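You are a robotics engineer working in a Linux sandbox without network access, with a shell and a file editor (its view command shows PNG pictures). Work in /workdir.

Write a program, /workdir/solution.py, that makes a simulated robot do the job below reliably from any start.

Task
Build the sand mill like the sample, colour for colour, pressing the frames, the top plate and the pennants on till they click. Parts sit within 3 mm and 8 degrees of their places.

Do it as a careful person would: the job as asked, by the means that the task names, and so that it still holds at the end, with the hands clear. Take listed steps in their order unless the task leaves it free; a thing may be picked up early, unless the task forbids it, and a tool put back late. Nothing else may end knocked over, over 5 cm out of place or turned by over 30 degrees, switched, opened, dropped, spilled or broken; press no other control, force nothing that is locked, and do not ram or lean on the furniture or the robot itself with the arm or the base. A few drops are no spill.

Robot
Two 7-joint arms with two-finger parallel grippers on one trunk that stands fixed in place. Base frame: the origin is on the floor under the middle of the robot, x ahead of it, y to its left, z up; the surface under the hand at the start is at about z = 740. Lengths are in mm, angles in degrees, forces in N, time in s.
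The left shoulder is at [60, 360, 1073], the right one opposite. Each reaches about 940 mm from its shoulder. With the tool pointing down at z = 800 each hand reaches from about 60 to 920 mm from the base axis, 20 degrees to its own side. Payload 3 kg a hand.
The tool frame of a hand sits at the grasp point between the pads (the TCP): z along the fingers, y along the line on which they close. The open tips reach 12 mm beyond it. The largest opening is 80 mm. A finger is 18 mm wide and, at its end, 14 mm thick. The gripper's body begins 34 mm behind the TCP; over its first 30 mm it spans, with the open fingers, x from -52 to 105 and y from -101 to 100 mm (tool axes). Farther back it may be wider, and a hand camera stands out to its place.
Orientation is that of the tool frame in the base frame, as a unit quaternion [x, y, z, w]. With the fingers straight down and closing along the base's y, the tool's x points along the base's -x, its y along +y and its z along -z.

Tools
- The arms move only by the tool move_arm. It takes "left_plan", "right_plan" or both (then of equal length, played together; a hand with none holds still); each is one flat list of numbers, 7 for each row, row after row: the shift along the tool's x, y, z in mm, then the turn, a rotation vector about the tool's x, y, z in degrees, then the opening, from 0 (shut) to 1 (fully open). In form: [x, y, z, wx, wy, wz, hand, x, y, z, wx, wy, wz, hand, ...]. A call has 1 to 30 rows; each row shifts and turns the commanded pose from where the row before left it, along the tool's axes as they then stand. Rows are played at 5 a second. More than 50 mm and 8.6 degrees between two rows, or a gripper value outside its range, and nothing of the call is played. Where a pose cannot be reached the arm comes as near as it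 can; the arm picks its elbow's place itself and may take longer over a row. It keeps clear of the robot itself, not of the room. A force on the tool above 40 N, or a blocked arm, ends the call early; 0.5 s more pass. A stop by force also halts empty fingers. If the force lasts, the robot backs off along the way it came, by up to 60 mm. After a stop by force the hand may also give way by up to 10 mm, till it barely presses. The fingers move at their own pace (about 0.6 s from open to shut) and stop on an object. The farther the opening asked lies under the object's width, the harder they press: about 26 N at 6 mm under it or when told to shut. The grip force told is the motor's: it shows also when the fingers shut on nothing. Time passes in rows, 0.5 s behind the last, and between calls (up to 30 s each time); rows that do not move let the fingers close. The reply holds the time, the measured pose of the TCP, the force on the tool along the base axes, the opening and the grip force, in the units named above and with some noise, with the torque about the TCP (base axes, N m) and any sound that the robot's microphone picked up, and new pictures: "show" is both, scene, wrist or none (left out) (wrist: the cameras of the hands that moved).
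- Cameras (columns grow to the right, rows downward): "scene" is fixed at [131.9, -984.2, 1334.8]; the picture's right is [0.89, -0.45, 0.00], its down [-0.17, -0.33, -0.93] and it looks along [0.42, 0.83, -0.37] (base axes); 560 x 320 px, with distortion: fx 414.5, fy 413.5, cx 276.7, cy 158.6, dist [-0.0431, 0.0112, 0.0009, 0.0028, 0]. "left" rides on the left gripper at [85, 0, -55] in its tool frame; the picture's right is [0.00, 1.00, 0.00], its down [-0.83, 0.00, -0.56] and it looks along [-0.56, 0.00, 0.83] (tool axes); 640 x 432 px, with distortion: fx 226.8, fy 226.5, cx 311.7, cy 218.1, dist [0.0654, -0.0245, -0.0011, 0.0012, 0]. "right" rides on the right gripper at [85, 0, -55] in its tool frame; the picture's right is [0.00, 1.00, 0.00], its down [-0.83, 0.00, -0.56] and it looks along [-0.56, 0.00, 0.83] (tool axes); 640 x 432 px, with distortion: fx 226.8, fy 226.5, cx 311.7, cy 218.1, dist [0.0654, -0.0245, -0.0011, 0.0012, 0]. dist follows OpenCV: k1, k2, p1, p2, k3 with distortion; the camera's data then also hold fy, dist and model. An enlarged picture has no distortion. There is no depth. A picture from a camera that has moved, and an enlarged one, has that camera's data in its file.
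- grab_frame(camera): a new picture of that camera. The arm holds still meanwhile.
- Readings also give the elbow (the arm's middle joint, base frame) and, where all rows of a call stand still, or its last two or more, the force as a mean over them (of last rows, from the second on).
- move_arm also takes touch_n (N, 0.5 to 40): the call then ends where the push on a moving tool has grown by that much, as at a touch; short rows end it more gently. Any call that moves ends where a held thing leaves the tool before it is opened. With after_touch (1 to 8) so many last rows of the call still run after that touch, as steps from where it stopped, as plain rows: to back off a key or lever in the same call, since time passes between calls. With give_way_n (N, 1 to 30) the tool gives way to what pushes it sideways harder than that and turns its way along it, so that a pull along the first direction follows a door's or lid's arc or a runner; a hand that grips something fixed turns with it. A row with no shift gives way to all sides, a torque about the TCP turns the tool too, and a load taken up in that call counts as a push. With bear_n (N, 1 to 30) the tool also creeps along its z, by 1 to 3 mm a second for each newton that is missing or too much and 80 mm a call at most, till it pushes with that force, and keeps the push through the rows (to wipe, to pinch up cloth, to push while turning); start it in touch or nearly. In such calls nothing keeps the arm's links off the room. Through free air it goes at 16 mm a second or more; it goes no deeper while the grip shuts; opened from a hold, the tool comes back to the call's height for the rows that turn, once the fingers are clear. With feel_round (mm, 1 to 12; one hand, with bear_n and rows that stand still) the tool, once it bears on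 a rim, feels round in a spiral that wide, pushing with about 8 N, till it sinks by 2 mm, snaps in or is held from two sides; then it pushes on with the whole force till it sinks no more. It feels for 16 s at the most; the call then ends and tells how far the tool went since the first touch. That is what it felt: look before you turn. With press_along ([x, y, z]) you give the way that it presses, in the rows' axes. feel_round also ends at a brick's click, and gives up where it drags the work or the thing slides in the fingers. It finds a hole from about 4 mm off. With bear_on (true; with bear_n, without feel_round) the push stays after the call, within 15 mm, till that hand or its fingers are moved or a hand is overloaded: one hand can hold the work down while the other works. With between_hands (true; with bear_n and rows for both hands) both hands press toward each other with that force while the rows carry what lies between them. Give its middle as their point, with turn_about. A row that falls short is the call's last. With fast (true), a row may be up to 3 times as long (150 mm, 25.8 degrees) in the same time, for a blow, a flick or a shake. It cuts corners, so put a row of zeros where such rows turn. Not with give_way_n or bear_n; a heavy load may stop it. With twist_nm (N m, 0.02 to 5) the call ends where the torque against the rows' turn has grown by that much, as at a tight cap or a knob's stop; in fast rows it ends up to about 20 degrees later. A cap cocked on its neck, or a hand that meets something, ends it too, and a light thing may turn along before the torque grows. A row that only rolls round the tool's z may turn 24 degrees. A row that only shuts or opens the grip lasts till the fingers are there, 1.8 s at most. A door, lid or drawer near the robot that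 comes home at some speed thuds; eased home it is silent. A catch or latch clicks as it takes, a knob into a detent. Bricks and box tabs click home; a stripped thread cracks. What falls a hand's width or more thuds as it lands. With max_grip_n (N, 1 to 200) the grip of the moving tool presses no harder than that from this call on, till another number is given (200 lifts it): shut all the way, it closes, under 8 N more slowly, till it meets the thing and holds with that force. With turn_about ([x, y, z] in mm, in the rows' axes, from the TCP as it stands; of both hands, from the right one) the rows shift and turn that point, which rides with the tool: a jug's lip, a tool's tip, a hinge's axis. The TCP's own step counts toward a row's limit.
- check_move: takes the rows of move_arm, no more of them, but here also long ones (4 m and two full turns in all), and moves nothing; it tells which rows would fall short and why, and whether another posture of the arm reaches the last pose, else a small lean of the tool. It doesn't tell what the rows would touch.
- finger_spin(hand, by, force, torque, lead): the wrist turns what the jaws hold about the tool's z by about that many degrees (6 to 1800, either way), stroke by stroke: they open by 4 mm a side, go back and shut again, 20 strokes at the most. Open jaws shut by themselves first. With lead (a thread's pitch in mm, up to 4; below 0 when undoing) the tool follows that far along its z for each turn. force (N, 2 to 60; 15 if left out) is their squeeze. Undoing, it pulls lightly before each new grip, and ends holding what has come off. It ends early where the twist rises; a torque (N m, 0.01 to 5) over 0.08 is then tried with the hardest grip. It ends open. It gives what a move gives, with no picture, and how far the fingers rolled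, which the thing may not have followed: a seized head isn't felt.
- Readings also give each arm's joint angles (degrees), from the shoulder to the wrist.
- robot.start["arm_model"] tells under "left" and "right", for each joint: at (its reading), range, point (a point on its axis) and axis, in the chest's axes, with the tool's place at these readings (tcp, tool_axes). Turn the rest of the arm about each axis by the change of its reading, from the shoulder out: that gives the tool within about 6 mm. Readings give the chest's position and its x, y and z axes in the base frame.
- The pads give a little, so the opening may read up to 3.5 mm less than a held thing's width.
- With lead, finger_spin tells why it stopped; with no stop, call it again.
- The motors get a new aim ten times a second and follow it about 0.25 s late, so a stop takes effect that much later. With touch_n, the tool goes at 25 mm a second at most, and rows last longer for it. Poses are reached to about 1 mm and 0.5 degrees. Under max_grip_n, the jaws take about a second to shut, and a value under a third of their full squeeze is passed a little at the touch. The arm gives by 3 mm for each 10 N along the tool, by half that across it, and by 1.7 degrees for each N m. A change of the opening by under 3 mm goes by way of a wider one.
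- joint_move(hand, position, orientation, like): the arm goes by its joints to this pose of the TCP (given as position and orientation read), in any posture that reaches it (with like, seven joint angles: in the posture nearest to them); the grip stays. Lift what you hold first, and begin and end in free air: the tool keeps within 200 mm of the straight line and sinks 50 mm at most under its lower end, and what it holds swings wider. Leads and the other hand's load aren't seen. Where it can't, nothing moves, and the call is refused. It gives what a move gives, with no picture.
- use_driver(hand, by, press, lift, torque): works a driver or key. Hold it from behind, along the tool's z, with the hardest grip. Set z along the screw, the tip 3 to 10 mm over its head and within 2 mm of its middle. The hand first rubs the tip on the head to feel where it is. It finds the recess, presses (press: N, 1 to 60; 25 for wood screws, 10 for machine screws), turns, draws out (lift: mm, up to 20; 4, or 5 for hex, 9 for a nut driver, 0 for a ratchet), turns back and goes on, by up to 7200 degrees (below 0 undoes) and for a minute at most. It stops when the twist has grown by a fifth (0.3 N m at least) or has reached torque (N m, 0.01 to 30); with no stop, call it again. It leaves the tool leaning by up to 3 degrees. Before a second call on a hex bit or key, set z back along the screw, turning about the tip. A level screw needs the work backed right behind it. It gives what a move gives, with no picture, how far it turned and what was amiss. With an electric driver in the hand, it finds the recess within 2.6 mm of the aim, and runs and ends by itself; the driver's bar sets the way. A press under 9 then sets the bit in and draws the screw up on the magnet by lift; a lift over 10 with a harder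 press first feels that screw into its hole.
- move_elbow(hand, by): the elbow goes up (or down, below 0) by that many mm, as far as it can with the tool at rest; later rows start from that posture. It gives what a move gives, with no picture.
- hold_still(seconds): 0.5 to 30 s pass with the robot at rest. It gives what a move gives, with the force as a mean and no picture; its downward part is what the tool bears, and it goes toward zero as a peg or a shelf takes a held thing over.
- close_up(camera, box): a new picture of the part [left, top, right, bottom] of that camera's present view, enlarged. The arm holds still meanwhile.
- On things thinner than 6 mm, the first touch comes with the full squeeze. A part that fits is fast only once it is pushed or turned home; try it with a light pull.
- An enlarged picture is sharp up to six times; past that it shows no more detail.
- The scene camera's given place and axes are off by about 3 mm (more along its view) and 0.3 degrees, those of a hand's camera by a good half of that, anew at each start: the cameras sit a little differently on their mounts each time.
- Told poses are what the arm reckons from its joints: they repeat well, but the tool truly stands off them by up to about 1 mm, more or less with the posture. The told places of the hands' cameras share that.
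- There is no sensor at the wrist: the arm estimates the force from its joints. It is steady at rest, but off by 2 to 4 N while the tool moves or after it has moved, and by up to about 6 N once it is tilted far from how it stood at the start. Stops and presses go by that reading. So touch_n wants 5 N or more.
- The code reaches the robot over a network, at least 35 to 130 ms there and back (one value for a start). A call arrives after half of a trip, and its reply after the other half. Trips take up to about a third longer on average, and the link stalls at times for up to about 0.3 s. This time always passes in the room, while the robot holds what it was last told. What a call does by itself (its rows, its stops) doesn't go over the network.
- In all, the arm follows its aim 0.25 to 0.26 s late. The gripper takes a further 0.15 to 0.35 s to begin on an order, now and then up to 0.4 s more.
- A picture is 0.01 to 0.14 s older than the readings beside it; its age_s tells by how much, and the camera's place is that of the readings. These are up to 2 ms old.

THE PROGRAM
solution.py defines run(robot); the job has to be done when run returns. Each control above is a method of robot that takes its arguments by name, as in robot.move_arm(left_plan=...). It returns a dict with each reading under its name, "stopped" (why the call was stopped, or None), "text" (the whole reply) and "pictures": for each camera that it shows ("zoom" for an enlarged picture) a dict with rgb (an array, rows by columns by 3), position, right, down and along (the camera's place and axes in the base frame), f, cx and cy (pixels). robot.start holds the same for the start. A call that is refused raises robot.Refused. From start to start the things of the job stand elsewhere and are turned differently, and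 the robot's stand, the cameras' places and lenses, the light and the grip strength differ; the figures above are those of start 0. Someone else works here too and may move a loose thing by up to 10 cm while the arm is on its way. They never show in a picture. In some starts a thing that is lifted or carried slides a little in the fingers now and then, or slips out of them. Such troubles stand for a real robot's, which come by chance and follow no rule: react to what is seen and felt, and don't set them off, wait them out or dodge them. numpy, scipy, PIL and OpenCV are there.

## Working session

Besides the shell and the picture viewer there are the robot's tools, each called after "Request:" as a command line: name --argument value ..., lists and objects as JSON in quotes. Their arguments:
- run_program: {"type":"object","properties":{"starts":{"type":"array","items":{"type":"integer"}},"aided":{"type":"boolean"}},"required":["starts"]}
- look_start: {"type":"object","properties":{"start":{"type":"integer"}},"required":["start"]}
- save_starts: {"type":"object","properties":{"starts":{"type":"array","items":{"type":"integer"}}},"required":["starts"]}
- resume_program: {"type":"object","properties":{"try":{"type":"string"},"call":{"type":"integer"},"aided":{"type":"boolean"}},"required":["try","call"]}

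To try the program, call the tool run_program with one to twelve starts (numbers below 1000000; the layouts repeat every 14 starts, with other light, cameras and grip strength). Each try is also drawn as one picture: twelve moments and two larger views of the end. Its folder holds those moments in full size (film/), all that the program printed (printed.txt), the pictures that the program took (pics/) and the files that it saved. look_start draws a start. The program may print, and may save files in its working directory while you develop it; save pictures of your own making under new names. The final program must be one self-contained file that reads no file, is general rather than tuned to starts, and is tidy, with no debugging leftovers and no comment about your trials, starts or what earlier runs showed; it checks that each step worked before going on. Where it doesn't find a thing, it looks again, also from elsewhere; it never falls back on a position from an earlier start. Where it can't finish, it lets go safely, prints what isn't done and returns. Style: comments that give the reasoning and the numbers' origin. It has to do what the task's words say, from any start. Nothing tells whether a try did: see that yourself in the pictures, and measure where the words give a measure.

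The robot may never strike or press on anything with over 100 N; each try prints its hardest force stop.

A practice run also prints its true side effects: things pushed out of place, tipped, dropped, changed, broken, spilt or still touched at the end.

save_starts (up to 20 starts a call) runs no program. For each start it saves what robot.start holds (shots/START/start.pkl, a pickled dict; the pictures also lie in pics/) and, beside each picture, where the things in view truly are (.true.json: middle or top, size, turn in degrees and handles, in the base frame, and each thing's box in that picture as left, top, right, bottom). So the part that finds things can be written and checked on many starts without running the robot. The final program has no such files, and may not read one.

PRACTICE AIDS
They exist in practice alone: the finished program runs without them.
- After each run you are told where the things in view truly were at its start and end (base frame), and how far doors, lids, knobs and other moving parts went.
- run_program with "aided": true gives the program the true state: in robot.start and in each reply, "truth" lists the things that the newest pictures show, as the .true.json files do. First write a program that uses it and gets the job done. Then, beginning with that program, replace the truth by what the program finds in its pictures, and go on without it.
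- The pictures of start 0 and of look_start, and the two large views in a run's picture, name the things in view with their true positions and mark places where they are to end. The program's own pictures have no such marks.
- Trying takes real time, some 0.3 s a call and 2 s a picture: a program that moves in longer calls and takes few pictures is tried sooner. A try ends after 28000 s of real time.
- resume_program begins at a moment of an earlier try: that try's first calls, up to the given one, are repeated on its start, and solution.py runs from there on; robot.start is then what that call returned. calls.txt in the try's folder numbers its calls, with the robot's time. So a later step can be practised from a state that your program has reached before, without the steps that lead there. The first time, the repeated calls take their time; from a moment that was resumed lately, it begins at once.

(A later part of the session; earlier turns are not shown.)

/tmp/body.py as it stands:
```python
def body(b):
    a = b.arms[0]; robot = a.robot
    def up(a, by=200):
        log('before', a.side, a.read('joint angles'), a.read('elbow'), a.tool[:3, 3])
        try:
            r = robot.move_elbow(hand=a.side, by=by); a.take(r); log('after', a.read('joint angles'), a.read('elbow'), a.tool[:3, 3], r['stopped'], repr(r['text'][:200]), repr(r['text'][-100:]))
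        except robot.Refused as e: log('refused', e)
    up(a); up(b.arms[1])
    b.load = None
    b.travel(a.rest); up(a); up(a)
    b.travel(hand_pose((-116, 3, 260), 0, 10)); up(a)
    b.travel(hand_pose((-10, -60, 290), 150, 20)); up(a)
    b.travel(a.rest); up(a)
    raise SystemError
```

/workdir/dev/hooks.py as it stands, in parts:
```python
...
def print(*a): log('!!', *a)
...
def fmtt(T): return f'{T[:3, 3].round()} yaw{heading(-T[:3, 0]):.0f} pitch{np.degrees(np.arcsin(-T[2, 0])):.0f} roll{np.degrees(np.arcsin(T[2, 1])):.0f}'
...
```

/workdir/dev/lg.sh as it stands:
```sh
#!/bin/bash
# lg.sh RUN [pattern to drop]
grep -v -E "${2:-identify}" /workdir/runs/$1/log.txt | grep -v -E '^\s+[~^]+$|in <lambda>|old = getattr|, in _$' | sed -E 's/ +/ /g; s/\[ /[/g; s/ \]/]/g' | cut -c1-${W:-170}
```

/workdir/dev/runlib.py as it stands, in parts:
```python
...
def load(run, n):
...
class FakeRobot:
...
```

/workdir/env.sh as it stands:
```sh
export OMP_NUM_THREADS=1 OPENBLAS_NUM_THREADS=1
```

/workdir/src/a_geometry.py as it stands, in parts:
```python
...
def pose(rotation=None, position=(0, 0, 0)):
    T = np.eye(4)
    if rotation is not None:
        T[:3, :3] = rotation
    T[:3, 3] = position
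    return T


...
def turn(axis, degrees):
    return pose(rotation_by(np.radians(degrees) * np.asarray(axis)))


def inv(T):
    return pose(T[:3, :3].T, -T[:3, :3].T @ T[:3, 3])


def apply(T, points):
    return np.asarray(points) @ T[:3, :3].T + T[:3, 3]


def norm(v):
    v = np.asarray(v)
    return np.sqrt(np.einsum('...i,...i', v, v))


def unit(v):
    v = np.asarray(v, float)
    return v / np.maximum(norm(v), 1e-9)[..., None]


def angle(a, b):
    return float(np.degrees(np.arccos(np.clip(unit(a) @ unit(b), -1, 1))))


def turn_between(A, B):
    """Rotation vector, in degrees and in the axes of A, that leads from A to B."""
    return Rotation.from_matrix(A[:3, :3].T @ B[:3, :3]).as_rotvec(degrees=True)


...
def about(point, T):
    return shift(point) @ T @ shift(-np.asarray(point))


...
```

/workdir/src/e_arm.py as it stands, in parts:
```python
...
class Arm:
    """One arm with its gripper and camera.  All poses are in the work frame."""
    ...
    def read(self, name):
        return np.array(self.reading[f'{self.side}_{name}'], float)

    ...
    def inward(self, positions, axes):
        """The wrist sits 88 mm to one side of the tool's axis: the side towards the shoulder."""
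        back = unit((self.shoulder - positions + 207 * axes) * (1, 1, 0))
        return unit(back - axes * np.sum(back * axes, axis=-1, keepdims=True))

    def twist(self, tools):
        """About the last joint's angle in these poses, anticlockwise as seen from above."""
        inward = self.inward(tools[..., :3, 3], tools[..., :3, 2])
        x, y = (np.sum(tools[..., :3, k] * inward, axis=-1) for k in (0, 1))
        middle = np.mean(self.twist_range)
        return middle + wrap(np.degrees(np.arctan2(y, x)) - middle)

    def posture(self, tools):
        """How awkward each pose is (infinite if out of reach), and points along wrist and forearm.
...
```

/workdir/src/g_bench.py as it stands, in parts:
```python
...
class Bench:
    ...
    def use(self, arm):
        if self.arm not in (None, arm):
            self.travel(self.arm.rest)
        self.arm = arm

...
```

```bash
cd /workdir && W=220 dev/lg.sh 027_start21 'short at|identify' | sed -n '/c4[0-9][0-9] /,/c54[0-9]/p' | head -50; W=200 dev/lg.sh 027_start26 'short at|identify' | grep -B8 -A4 'lower False' | head -60
```

```text
[542s c408 p97] heard snap
[542s c408 p97] press white top plate right [-21. 2. 203.] yaw-179 pitch-0 roll0 calls 5 z203.5/lag0.6/F[0 -1 1] z202.6/lag0.4/F[-2 0 2]
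[542s c410 p97] MOVE yellow hopper seat right cost 0.0 w54 s0 [232. -23. 38.] yaw105 pitch0 roll0 -> [-20. 2. 217.] yaw105 pitch-0 roll-0
[549s c412 p98] measure yellow hopper [232.3 -22.7 0.2] y0.3 t0.0 moved[0.4 0.1 0.] s0.77 err[-0.4 -0.6 -0.8]
[556s c418 p99] held d [0.6 0.2 -0.1] [-0.2 0.1 0.] gap 51.9 s0.70 err[-0.8 -0.3 -0.9]
[560s c420 p100] held d [0. -0. 0.] [0. 0. -0.] gap 51.9 s0.73 err[0.1 -0.8 -1.1]
[560s c421 p101] base white top plate [-19.8 1.6 179.2] y0.4 t0.0 d [0.3 -0.3 0.6] s0.98 err[0.1 0.2 -0.8]
[571s c433 p101] lower True off [-0.5 0.2 -0.6] F [-0.3 0.9 2.1] calls 12
[575s c437 p102] check yellow hopper [-0.7 0.2 -0.8] [-0. 0.1 -0.] s0.98
[575s c438 p102] MOVE green sieve seat right cost 2.3 w54 s0 [137. -33. 19.] yaw105 pitch10 roll0 -> [-20. 1. 233.] yaw105 pitch10 roll0
[580s c441 p103] measure green sieve [137.4 -31.3 -0.8] y0.3 t0.0 moved[0.6 0.7 -0.7] s0.77 err[0.2 -0.9 -0.3]
[583s c443 p103] heard pop, pop, pop
[587s c446 p103] heard snap
[587s c447 p104] held d [0.9 -0. 3.] [0.5 0.3 -0.1] gap 51.7 s0.83 err[-0.7 -0.1 -0.8]
[592s c449 p105] held d [-0. 0. 0.] [-0. 0. 0.] gap 51.7 s0.81 err[-0.3 -0.8 -0.8]
[592s c450 p106] base yellow hopper [-20.3 2. 180.2] y100.8 t0.0 d [-0.5 0.5 -0.1] s0.42 err[1. -0.8 -0.8]
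[601s c460 p106] lower True off [0.8 0.4 -0.4] F [0.2 3.3 2.1] calls 10
[604s c464 p107] check green sieve [0.7 0.2 0.2] [-0. -0.1 -0.] s0.98
[622s c473 p107] heard snap
[622s c473 p107] press blue frame left [-20. -21. 64.] yaw90 pitch60 roll-0 calls 3 z63.8/lag1.4/F[0 0 1] z63.9/lag2.2/F[-2 1 4]
[637s c488 p107] heard pop
[639s c490 p107] press red frame left [-19. -20. 90.] yaw90 pitch60 roll0 calls 10 z89.8/lag6.0/F[-2 2 13] z89.7/lag6.6/F[-3 3 15]
[657s c501 p107] heard snap
[657s c501 p107] press green frame left [-19. -20. 166.] yaw-90 pitch-60 roll-0 calls 3 z167.1/lag1.2/F[-1 -1 2] z166.1/lag0.9/F[0 -2 3]
[684s c521 p107] press white top plate right [-20. -23. 204.] yaw91 pitch61 roll-0 calls 12 z204.0/lag5.4/F[-1 -1 12] z204.0/lag6.1/F[-1 0 14]
[687s c524 p107] STOP right None ['row 6 (row 6: joint 6 at its end (1 is at the shoulder); short by 6.0 mm and 0.0 degrees)'] [-20. -63. 209.] yaw91 pitch60 roll-0 [135.7 -46. -111. 142.8 3.4 -33.2 -52.2]
[687s c524 p107] !! white top plate: out of reach
[690s c527 p107] MOVE red pennant seat right cost 1.1 w4 s0 [63. -135. 19.] yaw4 pitch-0 roll-0 -> [24. 2. 220.] yaw-180 pitch0 roll0
[698s c530 p108] measure red pennant [62.9 -134. -12.] y-176.4 t0.1 moved[-0.4 1.1 -0.] s0.83 err[-0.3 0.2 0.2]
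[706s c536 p109] held d [0.1 -0.1 0.] [0.1 0.1 -1.7] gap 3.2 s0.77 err[-0.4 0.9 0.2]
[715s c540 p110] held d [0.2 0.1 0.2] [-0.1 0.1 -0.2] gap 3.2 s0.80 err[0. 0.4 0.2]
[0s c10 p10] foot [715.9 83.2 -2.7] y-89.5 t0.9 mounts [-0. -0.4 2.6] [1.7 -1. -0.4]
[14s c16 p13] foot [3.5 -0.7 -0.3] y-1.5 t0.0 mounts [-0. -0.4 2.6] [1.7 -1. -0.4]
[78s c31 p25] sample blue yellow red pink green orange
[78s c37 p30] MOVE white pan seat left cost 0.9 w50 s0 [20. -117. 18.] yaw-76 pitch-10 roll-0 -> [-19. 0. 23.] yaw-0 pitch-10 roll0
[100s c41 p31] measure white pan [20. -115.6 -0.5] y103.9 t0.0 moved[0.3 1.3 -0.4] s0.67 err[0.1 0.3 -0.5]
[106s c47 p32] held d [0.4 0. 0.1] [0.2 0.1 0.3] gap 48.9 s0.70 err[0.2 -0.1 -0.4]
[110s c49 p33] held d [-0. 0. 0.] [-0.3 -0. -0.1] gap 48.9 s0.68 err[-0.5 -0.4 -0.4]
[110s c50 p34] base teal foot [-0.1 -0.3 -1.3] y1.2 t0.0 d [-0.1 -0.3 -1.3] s0.77 err[-0.8 -0.1 -1.3]
[115s c54 p34] lower False off [0.7 0.3 20.] F [1.8 -1.1 4.9] calls 4
[117s c57 p35] held d [0. -0. 0.] [0. 0. 0.] gap 48.9 s0.73 err[-0.8 0.4 -0.5]
[117s c58 p36] base teal foot [-0.4 -0.2 -1.4] y1.1 t0.0 d [-0.3 0.1 -0.1] s0.79 err[-1.1 -0. -1.4]
[122s c62 p36] lower False off [0.4 -0.3 20.] F [-0.7 0. 6.4] calls 4
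[124s c65 p37] held d [0. 0. -0.] [-0. -0. -0.] gap 48.9 s0.74 err[-0.1 -0. -0.9]
[124s c66 p38] base teal foot [-0.2 -0.1 -1.3] y1.1 t0.0 d [0.2 0.1 0.1] s0.81 err[-0.9 0.1 -1.3]
[129s c70 p38] lower False off [0.6 0.5 19.8] F [1.8 0. 4.6] calls 4
[131s c73 p39] held d [0. 0. -0.] [-0. -0. -0.] gap 48.9 s0.70 err[-0.1 0.3 -0.9]
[131s c74 p40] base teal foot [-0.2 -0. -1.6] y1.2 t0.0 d [-0. 0.1 -0.3] s0.79 err[-0.9 0.2 -1.6]
[142s c86 p40] lower True off [0.2 -0.3 4.5] F [1.1 -1.1 4.5] calls 12
[145s c90 p41] check white pan [-0.6 -1.4 2.3] [2.5 4. 0.9] s0.77
--
[622s c479 p102] held d [-1.4 0.5 2.6] [-0.2 0.4 -0.4] gap 1.0 s0.76 err[1.2 0.3 -0.9]
[628s c482 p103] held d [0. -0. 0.] [0.2 -0. -0.1] gap 1.0 s0.94 err[0.1 0.9 0.6]
[635s c488 p104] measure red pennant [100.7 -86.4 0.1] y-90.3 t0.1 moved[-0.2 -1.1 -0.9] s0.95 err[0.1 1.1 0.3]
[648s c492 p104] MOVE red pennant seat left cost 1.4 w4 s0 [101. -86. 31.] yaw-90 pitch0 roll0 -> [-64. -0. 220.] yaw0 pitch0 roll-0
[657s c495 p105] measure red pennant [100.9 -86.2 0.1] y-91.1 t0.1 moved[0.1 0.3 0.] s0.85 err[0.2 1.3 0.3]
[664s c501 p106] held d [0.1 0.2 0.1] [-0. 0. 6.4] gap 3.1 s0.00 err[-0.4 1.2 0.1]
[671s c503 p107] held d [1.6 -0.2 -0.] [-0.2 2.9 -8.4] gap 3.1 s0.26 err[-0.9 -0.4 0.1]
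[671s c504 p108] base white top plate [-20.3 0.1 179.1] y0.5 t0.0 d [-0. 0.3 -0.2] s0.89 err[0. -0.3 -0.9]
[677s c509 p108] lower False off [-0.3 -0.2 9.6] F [1.4 -0.3 5.5] calls 5
[680s c512 p109] held d [0. 0. -0.] [0.3 0. 5.9] gap 3.1 s0.00 err[-0.8 -0.6 -0.7]
[680s c513 p110] base white top plate [-19.9 -0.1 179.] y0.6 t0.0 d [0.4 -0.2 -0.1] s0.87 err[0.4 -0.5 -1.]
[690s c522 p110] lower True off [-0.3 0.4 4.1] F [1.4 1.2 0.5] calls 9
[693s c526 p111] check red pennant [0.2 0.8 0.1] [-0. -0.2 -6.] s0.87
```

```bash
cd /workdir && . ./env.sh && cat dev/runlib.py && cat dev/joints.py && cat dev/rbuild.sh
```

```text
exec(open('/workdir/dev/lib.py').read())
def load(run, n):
    run = run if os.path.isdir(run) else sorted(glob.glob(f'/workdir/runs/{run}*'))[0]
    d = pickle.load(open(f'{run}/v{n:03d}.pkl', 'rb'))
    f = sorted(glob.glob(f'{run}/pics/*_zoom.png'), key=lambda s: int(os.path.basename(s).split('_')[0]))[n - 1]
    pic = dict(d['pic'], rgb=cv2.imread(f)[..., ::-1])
    v = View(pic, d['camera'], d['gains'], list(zip([FINGER, FINGER, PALM], d['hand'])))
    parts = mill_parts()
    for p, T, dn in zip(parts, d['poses'], d['done']): p.pose, p.done = T, dn
    d['parts'] = parts; d['tool'] = d['hand'][2] if d['hand'] else None
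    d['loadpart'] = None if d['load'] is None else parts[1 + d['load']]
    smp = [(p.kind.shape, shift(SAMPLE_AT) @ p.design) for p in parts]
    d['things'] = lambda *but: FIXTURES + smp + [p.thing for p in parts if p.pose is not None and p not in but]
    return v, d
def overlay(run, n, nxt=True, plain=False):
    v, d = load(run, n)
    e = d
    if nxt:
        try: e = load(run, n + 1)[1]
        except Exception: pass
    th = [(p.kind.shape, p.colours, p.pose, e['things'](p)) for p in e['parts'] if p.pose is not None and (d['load'] is None or p is not e['parts'][1 + d['load']])]
    if d['load'] is not None:
        th.append((d['loadpart'].kind.shape, d['loadpart'].colours, d['tool'] @ e['held']))
    im = draw(v, [] if plain else th)
    cv2.putText(im, f'{n}', (5, 20), 0, .7, (0, 255, 255), 2)
    return im
def tile(ims, path, cols=3, w=620):
    h = max(int(i.shape[0] * w / i.shape[1]) for i in ims); h = min(h, w)
    out = np.zeros((h * ((len(ims) + cols - 1) // cols), w * min(cols, len(ims)), 3), np.uint8)
    for k, i in enumerate(ims):
        s = min(w / i.shape[1], h / i.shape[0]); i = cv2.resize(i, None, fx=s, fy=s, interpolation=cv2.INTER_AREA)
        out[k // cols * h:k // cols * h + i.shape[0], k % cols * w:k % cols * w + i.shape[1]] = i
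    cv2.imwrite(path, out)
class FakeRobot:
    Refused = Exception
    def __init__(self): self.start = pickle.load(open(sorted(glob.glob('/workdir/shots/*/start.pkl'))[0], 'rb'))
    def check_move(self, **k): return dict(text='')
def builder(d):
    b = Builder(FakeRobot())
    for p, T, dn in zip((b.foot, *b.parts), d['poses'], d['done']): p.pose, p.done = T, dn
    for a in b.arms: a.work = d['work']
    b.load = None if d['load'] is None else b.parts[d['load']]; b.held = d['held']
    return b
def fmtt(T): return f'{T[:3, 3].round()} yaw{heading(-T[:3, 0]):.0f} pitch{np.degrees(np.arcsin(-T[2, 0])):.0f} roll{np.degrees(np.arcsin(T[2, 1])):.0f}'
def fmt(T): return 'None' if T is None else f'{T[:3, 3]} y{heading(T[:3, 0]):.1f} t{angle(T[:3, 2], Z):.1f}'
exec(open('/workdir/dev/runlib.py').read())
def swivel(side, W, T, e):
    sh = np.array([60, 360 * (1 if side == 'left' else -1), 1073.]); B = W @ T
    w = B[:3, 3] - 207 * B[:3, 2]; back = unit((sh - w) * (1, 1, 0)); w = w + 88 * unit(back - B[:3, 2] * (back @ B[:3, 2]))
    o = unit(w - sh); up = unit(Z - o * o[2]); d = e - sh
    return np.degrees(np.arctan2(d @ np.cross(up, o), d @ up))
if __name__ == '__main__':
  for f in sorted(sum([glob.glob(f'/workdir/runs/{a}*/joints.pkl') for a in sys.argv[1:]], [])):
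    Q = pickle.load(open(f, 'rb')); out = f.split('/')[-2]
    for side in ('left', 'right'):
        R = [q for q in Q if q[0] == side]
        if not R: continue
        q = np.array([r[3] for r in R]); s = np.array([swivel(r[0], r[1], r[2], r[4]) for r in R])
        out += f' | {side[0]} q1 {q[:,0].min():.0f}..{q[:,0].max():.0f} q3 {q[:,2].min():.0f}..{q[:,2].max():.0f} sw {s.min():.0f}..{s.max():.0f}'
    print(out)
#!/bin/bash
# rbuild.sh RUN PICTURE SIDE [body.py]: program that goes on from the state saved with that picture
cd /workdir; . ./env.sh; ./build.sh > /dev/null
python3 - "$@" >> solution.py <<'P'
import sys, pickle, glob, re, base64, numpy as np
run, n, side = sys.argv[1], int(sys.argv[2]), sys.argv[3]
d = pickle.load(open(f'runs/{run}/v{n:03d}.pkl', 'rb')); d.pop('truth')
st = pickle.load(open(sorted(glob.glob('shots/*/start.pkl'))[0], 'rb'))
import json
lens = {s: {k: v for k, v in st['pictures'][s].items() if k != 'rgb'} for s in ('left', 'right')}
line = [l for l in open(f'runs/{run}/log.txt') if 'mounts' in l][0]
mounts = [[float(v) for v in m.split()] for m in re.findall(r'\[([^\]]*)\]', line[line.index('mounts'):])]
print('_D =', repr(base64.b64encode(pickle.dumps((d, st['arm_model'], lens, mounts, side)))))
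print('''
import base64
def _resume(robot):
    d, model, lens, mounts, side = _pickle.loads(base64.b64decode(_D))
    robot.start.update(arm_model=model, pictures={s: dict(l, rgb=np.zeros((432, 640, 3))) for s, l in lens.items()})
    def find_foot(b):
        for a, m in zip(b.arms, mounts):
            a.work = d['work']; a.aim = a.tool; a.mount = shift(m) @ CAMERA; a.gains = d['gains'] if a.side == side else a.gains
            a.opening = 0 if d['load'] is not None and a.side == side else a.gap
        log('foot mounts', *map(np.array, mounts))
        for p, T, dn in zip((b.foot, *b.parts), d['poses'], d['done']):
            p.pose, p.done = T, dn; p.pressed = dn and p.kind.clicks; b.arms[0].heard += 'snap' * p.pressed
            if dn and p.kind.axis is None: p.pose = alike(p.kind, T, p.design)
        b.arm = b.arms[side == 'right']; b.load = None if d['load'] is None else b.parts[d['load']]; b.held = d['held']
        body(b)
    Builder.find_foot = find_foot; Builder.survey = lambda b: None
_run2 = run
def run(robot): _resume(robot); _run2(robot)
def body(b): pass
''')
if len(sys.argv) > 4: print(open(sys.argv[4]).read())
P
```

```bash
cd /workdir && . ./env.sh && python3 - <<'E'
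import pickle, numpy as np
np.set_printoptions(precision=0, suppress=True, linewidth=200)
Q=pickle.load(open('runs/027_start12/joints.pkl','rb'))
R=[q for q in Q if q[0]=='right']
for side,work,tool,j,e in R[-52:-26]:
    print(tool[:3,3], 'z',np.round(tool[:3,2],2).tolist(), j, e)
s=pickle.load(open('shots/0/start.pkl','rb'))
for side in ('left','right'):
    m=s['arm_model'][side]
    print(side); 
    for k in m: print(k, m[k])
E
```

```text
[-20.   2. 217.] z [-0.12, 0.11, -0.99] [30. 49.  7. 62. -4. 60. -9.] [ 307. -204. 1218.]
[-20.   2. 217.] z [-0.12, 0.11, -0.99] [30. 49.  7. 62. -4. 60. -9.] [ 307. -204. 1218.]
[-20.   2. 217.] z [-0.12, 0.11, -0.99] [30. 49.  7. 62. -4. 60. -9.] [ 307. -204. 1218.]
[-21.   3. 217.] z [-0.12, 0.11, -0.99] [30. 49.  7. 61. -4. 60. -9.] [ 308. -203. 1216.]
[-21.   3. 217.] z [-0.12, 0.11, -0.99] [30. 49.  7. 62. -4. 60. -9.] [ 308. -203. 1217.]
[-20.   3. 251.] z [-0.12, 0.11, -0.99] [30. 48.  7. 59. -3. 64. -9.] [ 305. -205. 1223.]
[ 419. -446.  327.] z [-0.0, 0.0, -1.0] [ 11. -70.  -5. 168.  -5.  82.  10.] [-203. -419. 1258.]
[ 328. -116.   64.] z [-0.2, 0.31, -0.93] [  35.   27.  -18.  129.   77.   13. -153.] [ 250. -257. 1318.]
[ 328. -116.   62.] z [-0.2, 0.33, -0.92] [  34.   27.  -16.  129.   81.   12. -157.] [ 251. -258. 1317.]
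[ 328. -105.   31.] z [-0.2, 0.34, -0.92] [  32.   33.  -14.  124.   88.   11. -164.] [ 275. -251. 1294.]
[ 327. -103.   27.] z [-0.2, 0.34, -0.92] [  31.   34.  -14.  124.   88.   11. -164.] [ 278. -250. 1290.]
[ 327. -103.   27.] z [-0.2, 0.33, -0.92] [  31.   34.  -14.  124.   88.   11. -164.] [ 278. -250. 1291.]
[ 329. -117.   63.] z [-0.2, 0.33, -0.92] [  33.   27.  -15.  129.   82.   11. -157.] [ 251. -261. 1319.]
[ 100. -102.   92.] z [-0.0, 0.87, -0.5] [ 108.   93.  -67.  110.  125.   10. -207.] [  34.  -38. 1026.]
[ 101. -102.   92.] z [0.0, 0.86, -0.5] [ 107.   90.  -66.  110.  126.    9. -209.] [  39.  -36. 1037.]
[ 100. -103.   60.] z [-0.01, 0.87, -0.49] [ 108.   96.  -66.  107.  131.    9. -208.] [  38.  -42. 1003.]
[ 102. -102.   55.] z [-0.01, 0.87, -0.49] [ 108.   97.  -65.  107.  131.   10. -208.] [  39.  -42. 1000.]
[ 102. -102.   55.] z [-0.01, 0.87, -0.49] [ 108.   97.  -65.  107.  131.   10. -208.] [ 38. -43. 999.]
[ 101. -103.   54.] z [-0.01, 0.87, -0.49] [ 108.   97.  -65.  107.  131.   10. -208.] [ 38. -43. 999.]
[ 101. -103.   88.] z [-0.01, 0.87, -0.5] [ 109.   94.  -68.  110.  128.   11. -208.] [  32.  -39. 1020.]
[ 267. -282.  276.] z [0.0, 0.48, -0.88] [  27.   -7.   10.  134.  150.  -33. -209.] [  88. -328. 1397.]
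[ 267. -282.  276.] z [0.0, 0.48, -0.88] [  27.   -7.   10.  134.  150.  -33. -209.] [  88. -328. 1397.]
[ 267. -283.  279.] z [0.0, 0.49, -0.87] [  28.   -8.   10.  135.  150.  -33. -208.] [  85. -330. 1397.]
[ 264. -274.  278.] z [-0.0, 0.48, -0.88] [  14.   -6.   22.  132.  154.  -33. -209.] [  92. -320. 1396.]
[ 249. -266.  275.] z [-0.0, 0.48, -0.88] [ -22.   -6.   57.  129.  159.  -33. -209.] [  97. -300. 1392.]
[ 257. -273.  274.] z [0.01, 0.46, -0.89] [ -20.   -7.   54.  130.  162.  -33. -209.] [  91. -300. 1393.]
left
at [4.99, -14.16, 5.06, 134.33, 1.43, 59.79, 9.22]
range [[-164.0, 164.0], [-99.0, 99.0], [-164.0, 164.0], [6.0, 174.0], [-164.0, 164.0], [-33.0, 179.0], [-209.0, 119.0]]
point [[60.0, 360.0, 0.0], [60.0, 360.0, 0.0], [-17.0, 366.7, 306.4], [61.7, 352.5, 326.5], [430.0, 291.0, 204.6], [430.0, 291.0, 204.6], [516.8, 276.9, 97.6]]
axis [[0.0, 0.0, -1.0], [0.0869, 0.9962, 0.0], [0.2437, -0.0213, -0.9696], [0.1718, 0.9849, 0.0216], [-0.8531, 0.1378, 0.5032], [0.1595, 0.9872, 0.0], [0.0, 0.0, 1.0]]
slides [False, False, False, False, False, False, False]
tcp [516.8, 276.9, -2.4]
tool_axes [[-1.0, -0.0008, 0.0], [-0.0008, 1.0, 0.0], [0.0, 0.0, -1.0]]
right
at [5.08, 1.87, 4.76, 121.29, -0.16, 56.9, 9.85]
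range [[-164.0, 164.0], [-99.0, 99.0], [-164.0, 164.0], [6.0, 174.0], [-164.0, 164.0], [-33.0, 179.0], [-209.0, 119.0]]
point [[60.0, -360.0, 0.0], [60.0, -360.0, 0.0], [70.3, -359.1, 315.8], [151.5, -345.0, 313.1], [512.7, -282.0, 172.2], [512.7, -282.0, 172.2], [599.3, -266.8, 65.1]]
axis [[0.0, 0.0, 1.0], [-0.0885, 0.9961, 0.0], [0.0326, 0.0029, 0.9995], [-0.1708, 0.9853, 0.0027], [0.8246, 0.1445, -0.5469], [-0.1724, 0.985, 0.0003], [-0.001, 0.0001, -1.0]]
slides [False, False, False, False, False, False, False]
tcp [599.2, -266.8, -34.9]
tool_axes [[-1.0, -0.0013, 0.001], [-0.0013, 1.0, 0.0001], [-0.001, 0.0001, -1.0]]
```

```bash
cd /workdir && . ./env.sh && cat dev/lib.py | head -30; python3 - <<'E'
exec(open('/workdir/dev/runlib.py').read())
np.set_printoptions(precision=0, suppress=True, linewidth=200)
s=pickle.load(open('shots/0/start.pkl','rb'))
def fk(side,q):
    m=s['arm_model'][side]; T=pose(); pts=[]; axes=[]
    for k in range(7):
        pts.append(apply(T,m['point'][k])); axes.append(T[:3,:3]@m['axis'][k])
        T=T@about(np.array(m['point'][k]),turn(np.array(m['axis'][k]),q[k]-m['at'][k]))
    return np.array(pts)+s['chest position'],np.array(axes),apply(T,m['tcp'])+s['chest position']
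for run in ('027_start7','027_start21','026_start14'):
  Q=pickle.load(open(f'runs/{run}/joints.pkl','rb'))
  last=None
  for side,work,tool,j,e in Q:
    if side=='right' and norm(tool[:2,3]-(137,-33))<8 and tool[2,3]<70:
        p,a,t=fk(side,j); W=inv(work)
        print(tool[:3,3],j,'elbow',apply(W,p[3]),'wrist',apply(W,p[5]),'flange',apply(W,p[6]),'a6',np.round(W[:3,:3]@a[5],2).tolist())
  print()
E
W=220 dev/lg.sh 026_start14 'short at|identify' | sed -n '/c45[0-9] /,/c47[0-9]/p' | head
```

```text
import sys, glob, pickle, time, os
sys.path.insert(0, '/workdir/dev'); from mont import mont
for _f in sorted(glob.glob('/workdir/src/*.py')):
    exec(compile(open(_f).read(), _f, 'exec'))
np.set_printoptions(precision=2, suppress=True, linewidth=170)
def told(p): return pose(Rotation.from_matrix(np.c_[p['right'], p['down'], p['along']]).as_matrix(), p['position'])
def draw(view, things, im=None, flip=True):
    im = np.clip(view.rgb[..., ::-1], 0, 255).astype(np.uint8).copy() if im is None else im
    for sh, cols, T, *o in things:
        i, w = view.edges(sh, T, o[0] if o else ())
        if len(i) == 0: continue
        P = apply(T, sh.edge[i]); sl = max(1.3, .5 * view.scale(apply(T, sh.centre)))
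        n, d, s = view.match(P, sh.tangent[i] @ T[:3, :3].T, cols, 2 * sl)
        for q, e in zip(view.project(P), (np.abs(d) < sl) & (s > .2)):
            cv2.circle(im, tuple(int(v * 16) for v in q), 14, (255, 0, 0) if e else (255, 0, 255), -1, cv2.LINE_AA, 4)
    return im[::-1, ::-1].copy() if flip else im
[137. -32.  55.] [ 28.  45. -17.  96.  33.  38. -69.] elbow [-119. -366.  488.] wrist [  76. -118.  254.] flange [142. -49. 153.] a6 [-0.59, 0.79, 0.16]
[136. -34.  54.] [ 29.  45. -18.  96.  32.  37. -69.] elbow [-120. -366.  488.] wrist [  74. -119.  253.] flange [141. -50. 153.] a6 [-0.59, 0.79, 0.16]
[138. -33.  23.] [ 27.  49. -15.  95.  34.  34. -70.] elbow [-111. -359.  470.] wrist [  75. -118.  221.] flange [142. -50. 121.] a6 [-0.57, 0.8, 0.17]
[137. -33.  20.] [ 27.  49. -16.  94.  34.  35. -70.] elbow [-112. -357.  468.] wrist [  75. -117.  219.] flange [142. -49. 119.] a6 [-0.57, 0.8, 0.16]
[136. -33.  18.] [ 27.  49. -16.  94.  34.  35. -70.] elbow [-111. -357.  467.] wrist [  75. -118.  217.] flange [142. -50. 117.] a6 [-0.57, 0.8, 0.16]
[136. -34.  53.] [ 28.  45. -17.  97.  32.  36. -68.] elbow [-118. -367.  489.] wrist [  73. -121.  251.] flange [140. -51. 152.] a6 [-0.59, 0.79, 0.16]

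[138. -33.  56.] [ 36.  47. -26.  96.  41.  40. -73.] elbow [-139. -355.  482.] wrist [  72. -113.  256.] flange [142. -50. 155.] a6 [-0.52, 0.84, 0.17]
[138. -33.  55.] [ 32.  46. -21.  96.  36.  38. -71.] elbow [-127. -361.  487.] wrist [  73. -117.  254.] flange [142. -50. 154.] a6 [-0.56, 0.81, 0.16]
[137. -31.  53.] [ 31.  46. -21.  96.  36.  38. -71.] elbow [-126. -360.  485.] wrist [  74. -115.  253.] flange [142. -48. 152.] a6 [-0.56, 0.81, 0.16]
[139. -32.  24.] [ 30.  49. -19.  94.  38.  36. -72.] elbow [-120. -353.  467.] wrist [  74. -115.  222.] flange [143. -49. 122.] a6 [-0.54, 0.82, 0.16]
[140. -30.  23.] [ 30.  50. -19.  94.  38.  36. -72.] elbow [-119. -352.  466.] wrist [  75. -114.  221.] flange [144. -47. 121.] a6 [-0.54, 0.82, 0.17]
[140. -31.  23.] [ 30.  50. -19.  94.  38.  35. -72.] elbow [-118. -353.  466.] wrist [  75. -114.  221.] flange [144. -48. 121.] a6 [-0.54, 0.82, 0.17]
[134. -33.  48.] [ 31.  46. -20.  96.  35.  38. -70.] elbow [-124. -361.  484.] wrist [  73. -117.  248.] flange [140. -50. 147.] a6 [-0.57, 0.81, 0.16]


[612s c453 p104] check yellow hopper [0.6 0.6 -1.] [0. 0.2 0.] s0.94
[612s c454 p104] MOVE green sieve seat right cost 3.3 w54 s0 [156. -55. 19.] yaw150 pitch20 roll0 -> [-17. 2. 233.] yaw150 pitch20 roll-0
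[618s c456 p105] measure green sieve [155.7 -52.9 -1.1] y-1.0 t0.0 moved[0.4 1.7 -0.7] s0.76 err[1.4 -0.5 -0.6]
[620s c458 p105] STOP right stopped in row 3 (right hand): the force on the tool changed by as much as was asked; the commanded pose now lies on the row's line, as far along as the tool got [] [157. -53. 40.] yaw150 pitc
[620s c458 p105] !! green sieve: stopped in row 3 (right hand): the force on the tool changed by as much as was asked; the commanded pose now lies on the row's line, as far along as the tool got
[627s c463 p107] measure green sieve [155.5 -54.5 -0.4] y-1.6 t0.0 moved[-0.2 -1.6 0.7] s0.76 err[1.2 -2.1 0.1]
[631s c467 p109] measure red pennant None 
[671s c473 p111] check purple pail [0.5 0.4 0.8] [-0.4 0.5 0.] s0.81
```

```bash
cd /workdir && . ./env.sh && cat > dev/kin.py <<'E'
exec(open('/workdir/dev/runlib.py').read())
S0=pickle.load(open('/workdir/shots/0/start.pkl','rb'))
def fk(side,q):
    m=S0['arm_model'][side]; T=pose(); pts=[]; axes=[]
    for k in range(7):
        pts.append(apply(T,m['point'][k])); axes.append(T[:3,:3]@m['axis'][k])
        T=T@about(np.array(m['point'][k]),turn(np.array(m['axis'][k]),q[k]-m['at'][k]))
    return np.array(pts)+S0['chest position'],np.array(axes),apply(T,m['tcp'])+S0['chest position']
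def samples(pats):
    out=[]
    for f in sorted(sum([glob.glob(f'/workdir/runs/{a}*/joints.pkl') for a in pats], [])):
        last={}
        for side,work,tool,j,e in pickle.load(open(f,'rb')):
            if side in last and norm((tool-last[side])[:3,3])<25 and norm(turn_between(tool,last[side]))<5: continue
            last[side]=tool
            p,a,t=fk(side,j); W=inv(work)
            out.append(dict(run=f.split('/')[-2],side=side,work=work,tool=tool,q=j,p=apply(W,p),a=a@W[:3,:3].T))
    return out
E
python3 - <<'E'
exec(open('/workdir/dev/kin.py').read())
D=samples(['021','023','026','027']); pickle.dump(D,open('/tmp/kin.pkl','wb')); print(len(D))
import matplotlib; matplotlib.use('Agg'); import matplotlib.pyplot as plt
arms={s:Arm(FakeRobot(),s,pose()) for s in ('left','right')}
rows=[]
for d in D:
    a=arms[d['side']]; a.work=d['work']; T=d['tool']; z=T[:3,2]
    inw=a.inward(T[:3,3],z); w=T[:3,3]-207*z+88*inw; span=norm(w-a.shoulder); o=unit(w-a.shoulder)
    ang=np.arccos(np.clip((span**2+393**2-327**2)/(2*span*393),-1,1))+np.radians(12.1)
    f=o*np.cos(ang)-unit(Z-o*o[2])*np.sin(ang)
    rows.append((np.degrees(np.arcsin(-f@inw)),np.degrees(np.arcsin(f@np.cross(inw,z)))*a.mirror,d['q'][4],d['q'][5],d['q'][2]))
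r=np.array(rows)
fig,ax=plt.subplots(1,2,figsize=(14,6))
for k,(x,c) in enumerate(zip(ax,(2,4))):
    s=x.scatter(r[:,1],r[:,0],c=r[:,c],cmap='jet',vmin=-130,vmax=130,s=14); plt.colorbar(s); x.grid(); x.set_title('q5' if c==2 else 'q3'); x.set_xlabel('lateral'); x.set_ylabel('bend')
plt.savefig('/tmp/kin.png',dpi=80,bbox_inches='tight')
E
```

```text
2572Traceback (most recent call last):
  File "<stdin>", line 3, in <module>
ModuleNotFoundError: No module named 'matplotlib'
```

```bash
cd /workdir && . ./env.sh && python3 - <<'E'
exec(open('/workdir/dev/kin.py').read())
D=pickle.load(open('/tmp/kin.pkl','rb'))
arms={s:Arm(FakeRobot(),s,pose()) for s in ('left','right')}
rows=[]
for d in D:
    a=arms[d['side']]; a.work=d['work']; T=d['tool']; z=T[:3,2]
    inw=a.inward(T[:3,3],z); w=T[:3,3]-207*z+88*inw; span=norm(w-a.shoulder); o=unit(w-a.shoulder)
    ang=np.arccos(np.clip((span**2+393**2-327**2)/(2*span*393),-1,1))+np.radians(12.1)
    f=o*np.cos(ang)-unit(Z-o*o[2])*np.sin(ang)
    links=a.posture(T[None])[1][0]
    bul=d['p'][5]+70*d['a'][5]*(-a.mirror)
    rows.append((np.degrees(np.arcsin(-f@inw)),np.degrees(np.arcsin(f@np.cross(inw,z)))*a.mirror,d['q'][4],d['q'][5],d['q'][2],norm(bul-links[3]),a.twist(T)-a.sense*d['q'][6]))
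r=np.array(rows)
print('rows: bend; cols lateral; n, q5 median/absmax, bulge err max, twist err max')
for b in range(90,-30,-15):
    s=f'{b:4d} '
    for l in range(-60,60,15):
        m=(r[:,0]>=b)&(r[:,0]<b+15)&(r[:,1]>=l)&(r[:,1]<l+15)
        s+=(f'{m.sum():3d} {np.median(r[m,2]):4.0f}/{np.abs(r[m,2]).max():3.0f} {r[m,5].max():3.0f} {np.abs(r[m,6]).max():3.0f}|' if m.any() else ' '*20+'|')
    print(s)
E
```

```text
rows: bend; cols lateral; n, q5 median/absmax, bulge err max, twist err max
  90                     |                    |                    |                    |                    |                    |                    |                    |
  75                     |                    |                    |122   -1/ 39  92  48| 71    1/ 38  88  46|                    |                    |                    |
  60                     |                    |                    |255   -8/ 74  56  29|242  -13/ 96  64  33|  4  -75/100  58  30|                    |                    |
  45                     |                    |  2    6/ 30  24  12|340   -2/ 85  55  29|505   -6/103  73  38|  7  -37/ 61  72  37| 22  -27/ 48  59  31|                    |
  30                     |                    | 10   -5/ 31  36  18|263   -8/ 92  59  31|272  -10/ 51  61  31|  5  -45/ 76  67  34|  6  -21/ 75  81  42|  4  -75/ 76  87  46|
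  15                     |                    | 15   20/ 32  50  26|133   -4/ 92  80  42|167  -29/165 224 170| 13  -55/ 86  73  38|                    |  3  -84/ 86  93  49|
   0                     |                    |  3   66/ 68 109  58| 14    2/ 27  41  21| 27  -28/ 64  97  50| 10  -60/ 69  96  50|                    |  1 -150/150  80  41|
 -15                     |                    |  1  -44/ 44  70  36|  4   79/ 88 130  70|  8  -32/ 70 106  56| 13  -17/112 166  95|  9 -111/126 177 104|  6   17/154 155  87|
```

```bash
cd /workdir && . ./env.sh && python3 - <<'E'
exec(open('/workdir/dev/kin.py').read())
D=[d for d in pickle.load(open('/tmp/kin.pkl','rb')) if d['run'][:3] in('026','027') and d['tool'][2,3]<270 and abs(d['q'][4])<140]
arms={s:Arm(FakeRobot(),s,pose()) for s in ('left','right')}
for lam,it in ((1e3,1),(0.6,1),(0.3,1),(0.15,1),(0.3,2),(0.15,2),(0.3,4),(0.15,4),(0.05,2)):
  rows=[]
  for d in D:
    a=arms[d['side']]; a.work=d['work']; T=d['tool']; z=T[:3,2]
    inw=i0=a.inward(T[:3,3],z)
    for k in range(it):
        w=T[:3,3]-207*z+88*inw; span=norm(w-a.shoulder); o=unit(w-a.shoulder)
        ang=np.arccos(np.clip((span**2+393**2-327**2)/(2*span*393),-1,1))+np.radians(12.1)
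        f=o*np.cos(ang)-unit(Z-o*o[2])*np.sin(ang)
        if k==0: bl=(np.degrees(np.arcsin(-f@inw)),np.degrees(np.arcsin(f@np.cross(inw,z)))*a.mirror)
        inw=unit(lam*i0-(f-z*(f@z)))
    true=unit(d['p'][5]-(T[:3,3]-207*z))
    rows.append((*bl,np.degrees(np.arctan2(np.cross(inw,true)@z,inw@true))*a.mirror,angle(inw,i0)))
  r=np.array(rows); print(lam,it,len(r),np.percentile(np.abs(r[:,2]),[50,80,90,95,99,100]).round(), 'mean',r[:,2].mean().round(1))
  if (lam,it)==(0.3,2):
   for b in range(75,-30,-15):
    s=f'{b:4d} '
    for l in range(-30,60,15):
        m=(r[:,0]>=b)&(r[:,0]<b+15)&(r[:,1]>=l)&(r[:,1]<l+15)
        s+=(f'{m.sum():3d} {r[m,2].min():4.0f}..{r[m,2].max():3.0f} sw{r[m,3].max():3.0f}|' if m.any() else ' '*19+'|')
    print(s)
E
```

```text
1000.0 1 1092 [  6.  15.  21.  32.  88. 108.] mean 3.2
0.6 1 1092 [  6.  12.  16.  23.  60. 156.] mean 1.6
0.3 1 1092 [  6.  12.  16.  22.  93. 178.] mean 0.9
0.15 1 1092 [  6.  12.  16.  26. 113. 176.] mean 1.4
0.3 2 1092 [  6.  12.  16.  22.  55. 158.] mean 1.4
  75                    |  2    3..  6 sw  0|  2   -7..  3 sw  0|                   |                   |                   |
  60                    | 82   -9.. 15 sw  5| 67  -11.. 11 sw  8|                   |                   |                   |
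  45   2    2.. 27 sw 15|179  -14.. 22 sw 10|221  -17.. 19 sw  8|                   | 22   -9..  6 sw 29|                   |
  30   4   -0.. 18 sw 18|121  -19.. 31 sw  9|148  -16.. 22 sw 11|  3    5..  5 sw 16|  5   -9.. 11 sw 32|  2   10.. 11 sw 35|
  15   9   -2.. 15 sw 23| 71  -41.. 26 sw 16| 56  -22.. 30 sw 16|  6    9.. 11 sw 24|                   |  3   11.. 12 sw 37|
   0   3  -17.. 23 sw 41| 10   -1.. 36 sw 26| 21  -40.. 21 sw 26|  5  -29.. 21 sw 31|                   |                   |
 -15   1   68.. 68 sw 32|  4  -46.. 37 sw 27|  6  -11.. 17 sw 27| 12  -49.. 47 sw 48|  6   39.. 44 sw 60|  4 -152..-27 sw 69|
0.15 2 1092 [  6.  12.  16.  24.  67. 168.] mean 1.3
0.3 4 1092 [  6.  12.  16.  22.  63. 162.] mean 1.3
0.15 4 1092 [  6.  12.  16.  23.  75. 172.] mean 1.1
0.05 2 1092 [  6.  12.  16.  24.  74. 175.] mean 1.1
```

```bash
cd /workdir && . ./env.sh && python3 - <<'E'
exec(open('/workdir/dev/kin.py').read())
np.set_printoptions(precision=0, suppress=True, linewidth=200)
D=[d for d in pickle.load(open('/tmp/kin.pkl','rb'))]
arms={s:Arm(FakeRobot(),s,pose()) for s in ('left','right')}
last=None
for d in D:
    a=arms[d['side']]; a.work=d['work']; T=d['tool']; z=T[:3,2]
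    inw=a.inward(T[:3,3],z); w=T[:3,3]-207*z+88*inw; span=norm(w-a.shoulder); o=unit(w-a.shoulder)
    ang=np.arccos(np.clip((span**2+393**2-327**2)/(2*span*393),-1,1))+np.radians(12.1)
    f=o*np.cos(ang)-unit(Z-o*o[2])*np.sin(ang)
    b,l=np.degrees(np.arcsin(-f@inw)),np.degrees(np.arcsin(f@np.cross(inw,z)))*a.mirror
    if b<3 and (last is None or norm(turn_between(last,T))>5): print(d['run'],d['side'],fmtt(T),'bend %.0f lat %.0f'%(b,l),d['q']); last=T
E
ls dev
```

```text
021_start8 right [  67. -167.   45.] yaw78 pitch56 roll-0 bend -1 lat 50 [ -22.   85.   72.  124. -145.   99.  119.]
023_start0 left [-22.  -1. 205.] yaw90 pitch50 roll-0 bend 1 lat 21 [ 65.  48. -44. 104.  21.  -2.  23.]
023_start3 right [ 104. -145.   52.] yaw148 pitch11 roll-18 bend -1 lat 11 [ 15.  28.   5. 128. -70.  11.  30.]
023_start3 right [-22. -17. 144.] yaw-90 pitch-60 roll0 bend -4 lat 38 [   4.   41.   32.  103. -121.   43.  -55.]
026_start12 left [-36. -83.  85.] yaw90 pitch40 roll0 bend -15 lat 21 [ 68.  43. -44. 130. -10. -17.  52.]
026_start13 left [-22. -64.  64.] yaw-89 pitch-60 roll0 bend -10 lat 41 [  64.   56.  -41.   92. -113.   11.  -18.]
026_start13 right [119.  -6.  54.] yaw120 pitch30 roll0 bend 3 lat -7 [  6.  48.  13. 102.   2.   2. -21.]
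026_start14 left [ 58. -81.  59.] yaw81 pitch35 roll-0 bend -0 lat 15 [ 48.  48. -21. 101. -34.   1.  63.]
026_start14 left [-18.  -0. 203.] yaw90 pitch50 roll-0 bend 1 lat 21 [ 62.  46. -44. 104.  -3.  -3.  43.]
026_start5 right [  99. -114.   75.] yaw135 pitch30 roll-0 bend -9 lat -15 [-16.  33.  25. 134. -44.  -9.   2.]
026_start5 right [  98. -114.   44.] yaw133 pitch39 roll2 bend -20 lat -25 [-23.  44.  33. 136. -20. -23. -27.]
026_start6 left [-50. -16. 151.] yaw-90 pitch-50 roll-0 bend -10 lat 26 [  41.   33.  -22.  106. -105.    9.  -52.]
026_start7 right [-119.   69.   32.] yaw105 pitch30 roll0 bend 1 lat -13 [ 21.  48.  18. 106.  23.   2. -52.]
026_start9 right [-11. -97.  73.] yaw90 pitch40 roll-0 bend -17 lat 22 [ 70.  44. -45. 132. -10. -19.  54.]
027_start12 right [ 328. -116.   64.] yaw-170 pitch9 roll-20 bend -3 lat -9 [  35.   27.  -18.  129.   77.   13. -153.]
027_start12 right [ 100. -102.   92.] yaw-90 pitch-60 roll0 bend -14 lat 46 [ 108.   93.  -67.  110.  125.   10. -207.]
027_start21 right [-119.   70.   33.] yaw105 pitch32 roll-0 bend -1 lat -13 [ 11.  50.  24. 107. -16.  -1. -21.]
027_start21 right [-20. -69. 210.] yaw90 pitch60 roll0 bend -21 lat -35 [ 136.  -42. -114.  144.   -4.  -33.  -43.]
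027_start26 left [-49. -17. 162.] yaw91 pitch40 roll0 bend -4 lat 16 [ 54.  33. -37. 121. -16.  -5.  45.]
027_start26 right [ 330. -108.   64.] yaw-172 pitch-1 roll-20 bend -2 lat 3 [ 12.  25.  -4. 136. -29.  -1. -60.]
027_start26 right [ 100. -101.   94.] yaw-91 pitch-70 roll-0 bend -9 lat 59 [106.  92. -74. 126. -14. -22. -69.]
027_start7 right [ 100. -109.   44.] yaw105 pitch36 roll-0 bend 1 lat -29 [ -14.   38.   28.  119.   68.   13. -120.]
027_start7 right [180. -66.  38.] yaw-151 pitch-30 roll0 bend 1 lat 14 [  24.   45.  -18.  108.  -37.    3. -114.]
027_start7 right [-21. -70. 207.] yaw90 pitch60 roll0 bend -22 lat -34 [  10.   10.   14.  130.  136.   24. -151.]
base.py
e1.py
e2.py
e3.py
e4.py
e5.py
ed.py
ehead.py
evset.py
fing.py
fing2.py
hooks.py
joints.py
kin.py
layouts.py
lg.sh
lib.py
measure.py
mkset.py
mont.py
ortho.py
plan2.sh
rbuild.sh
refit.py
refit2.py
refit3.py
runlib.py
set.pkl
show.py
showset.py
sim.py
sum.sh
t.py
tfind.py
tplan.py
tzoom.py
x1.py
xbuild.sh
xhead.py
```

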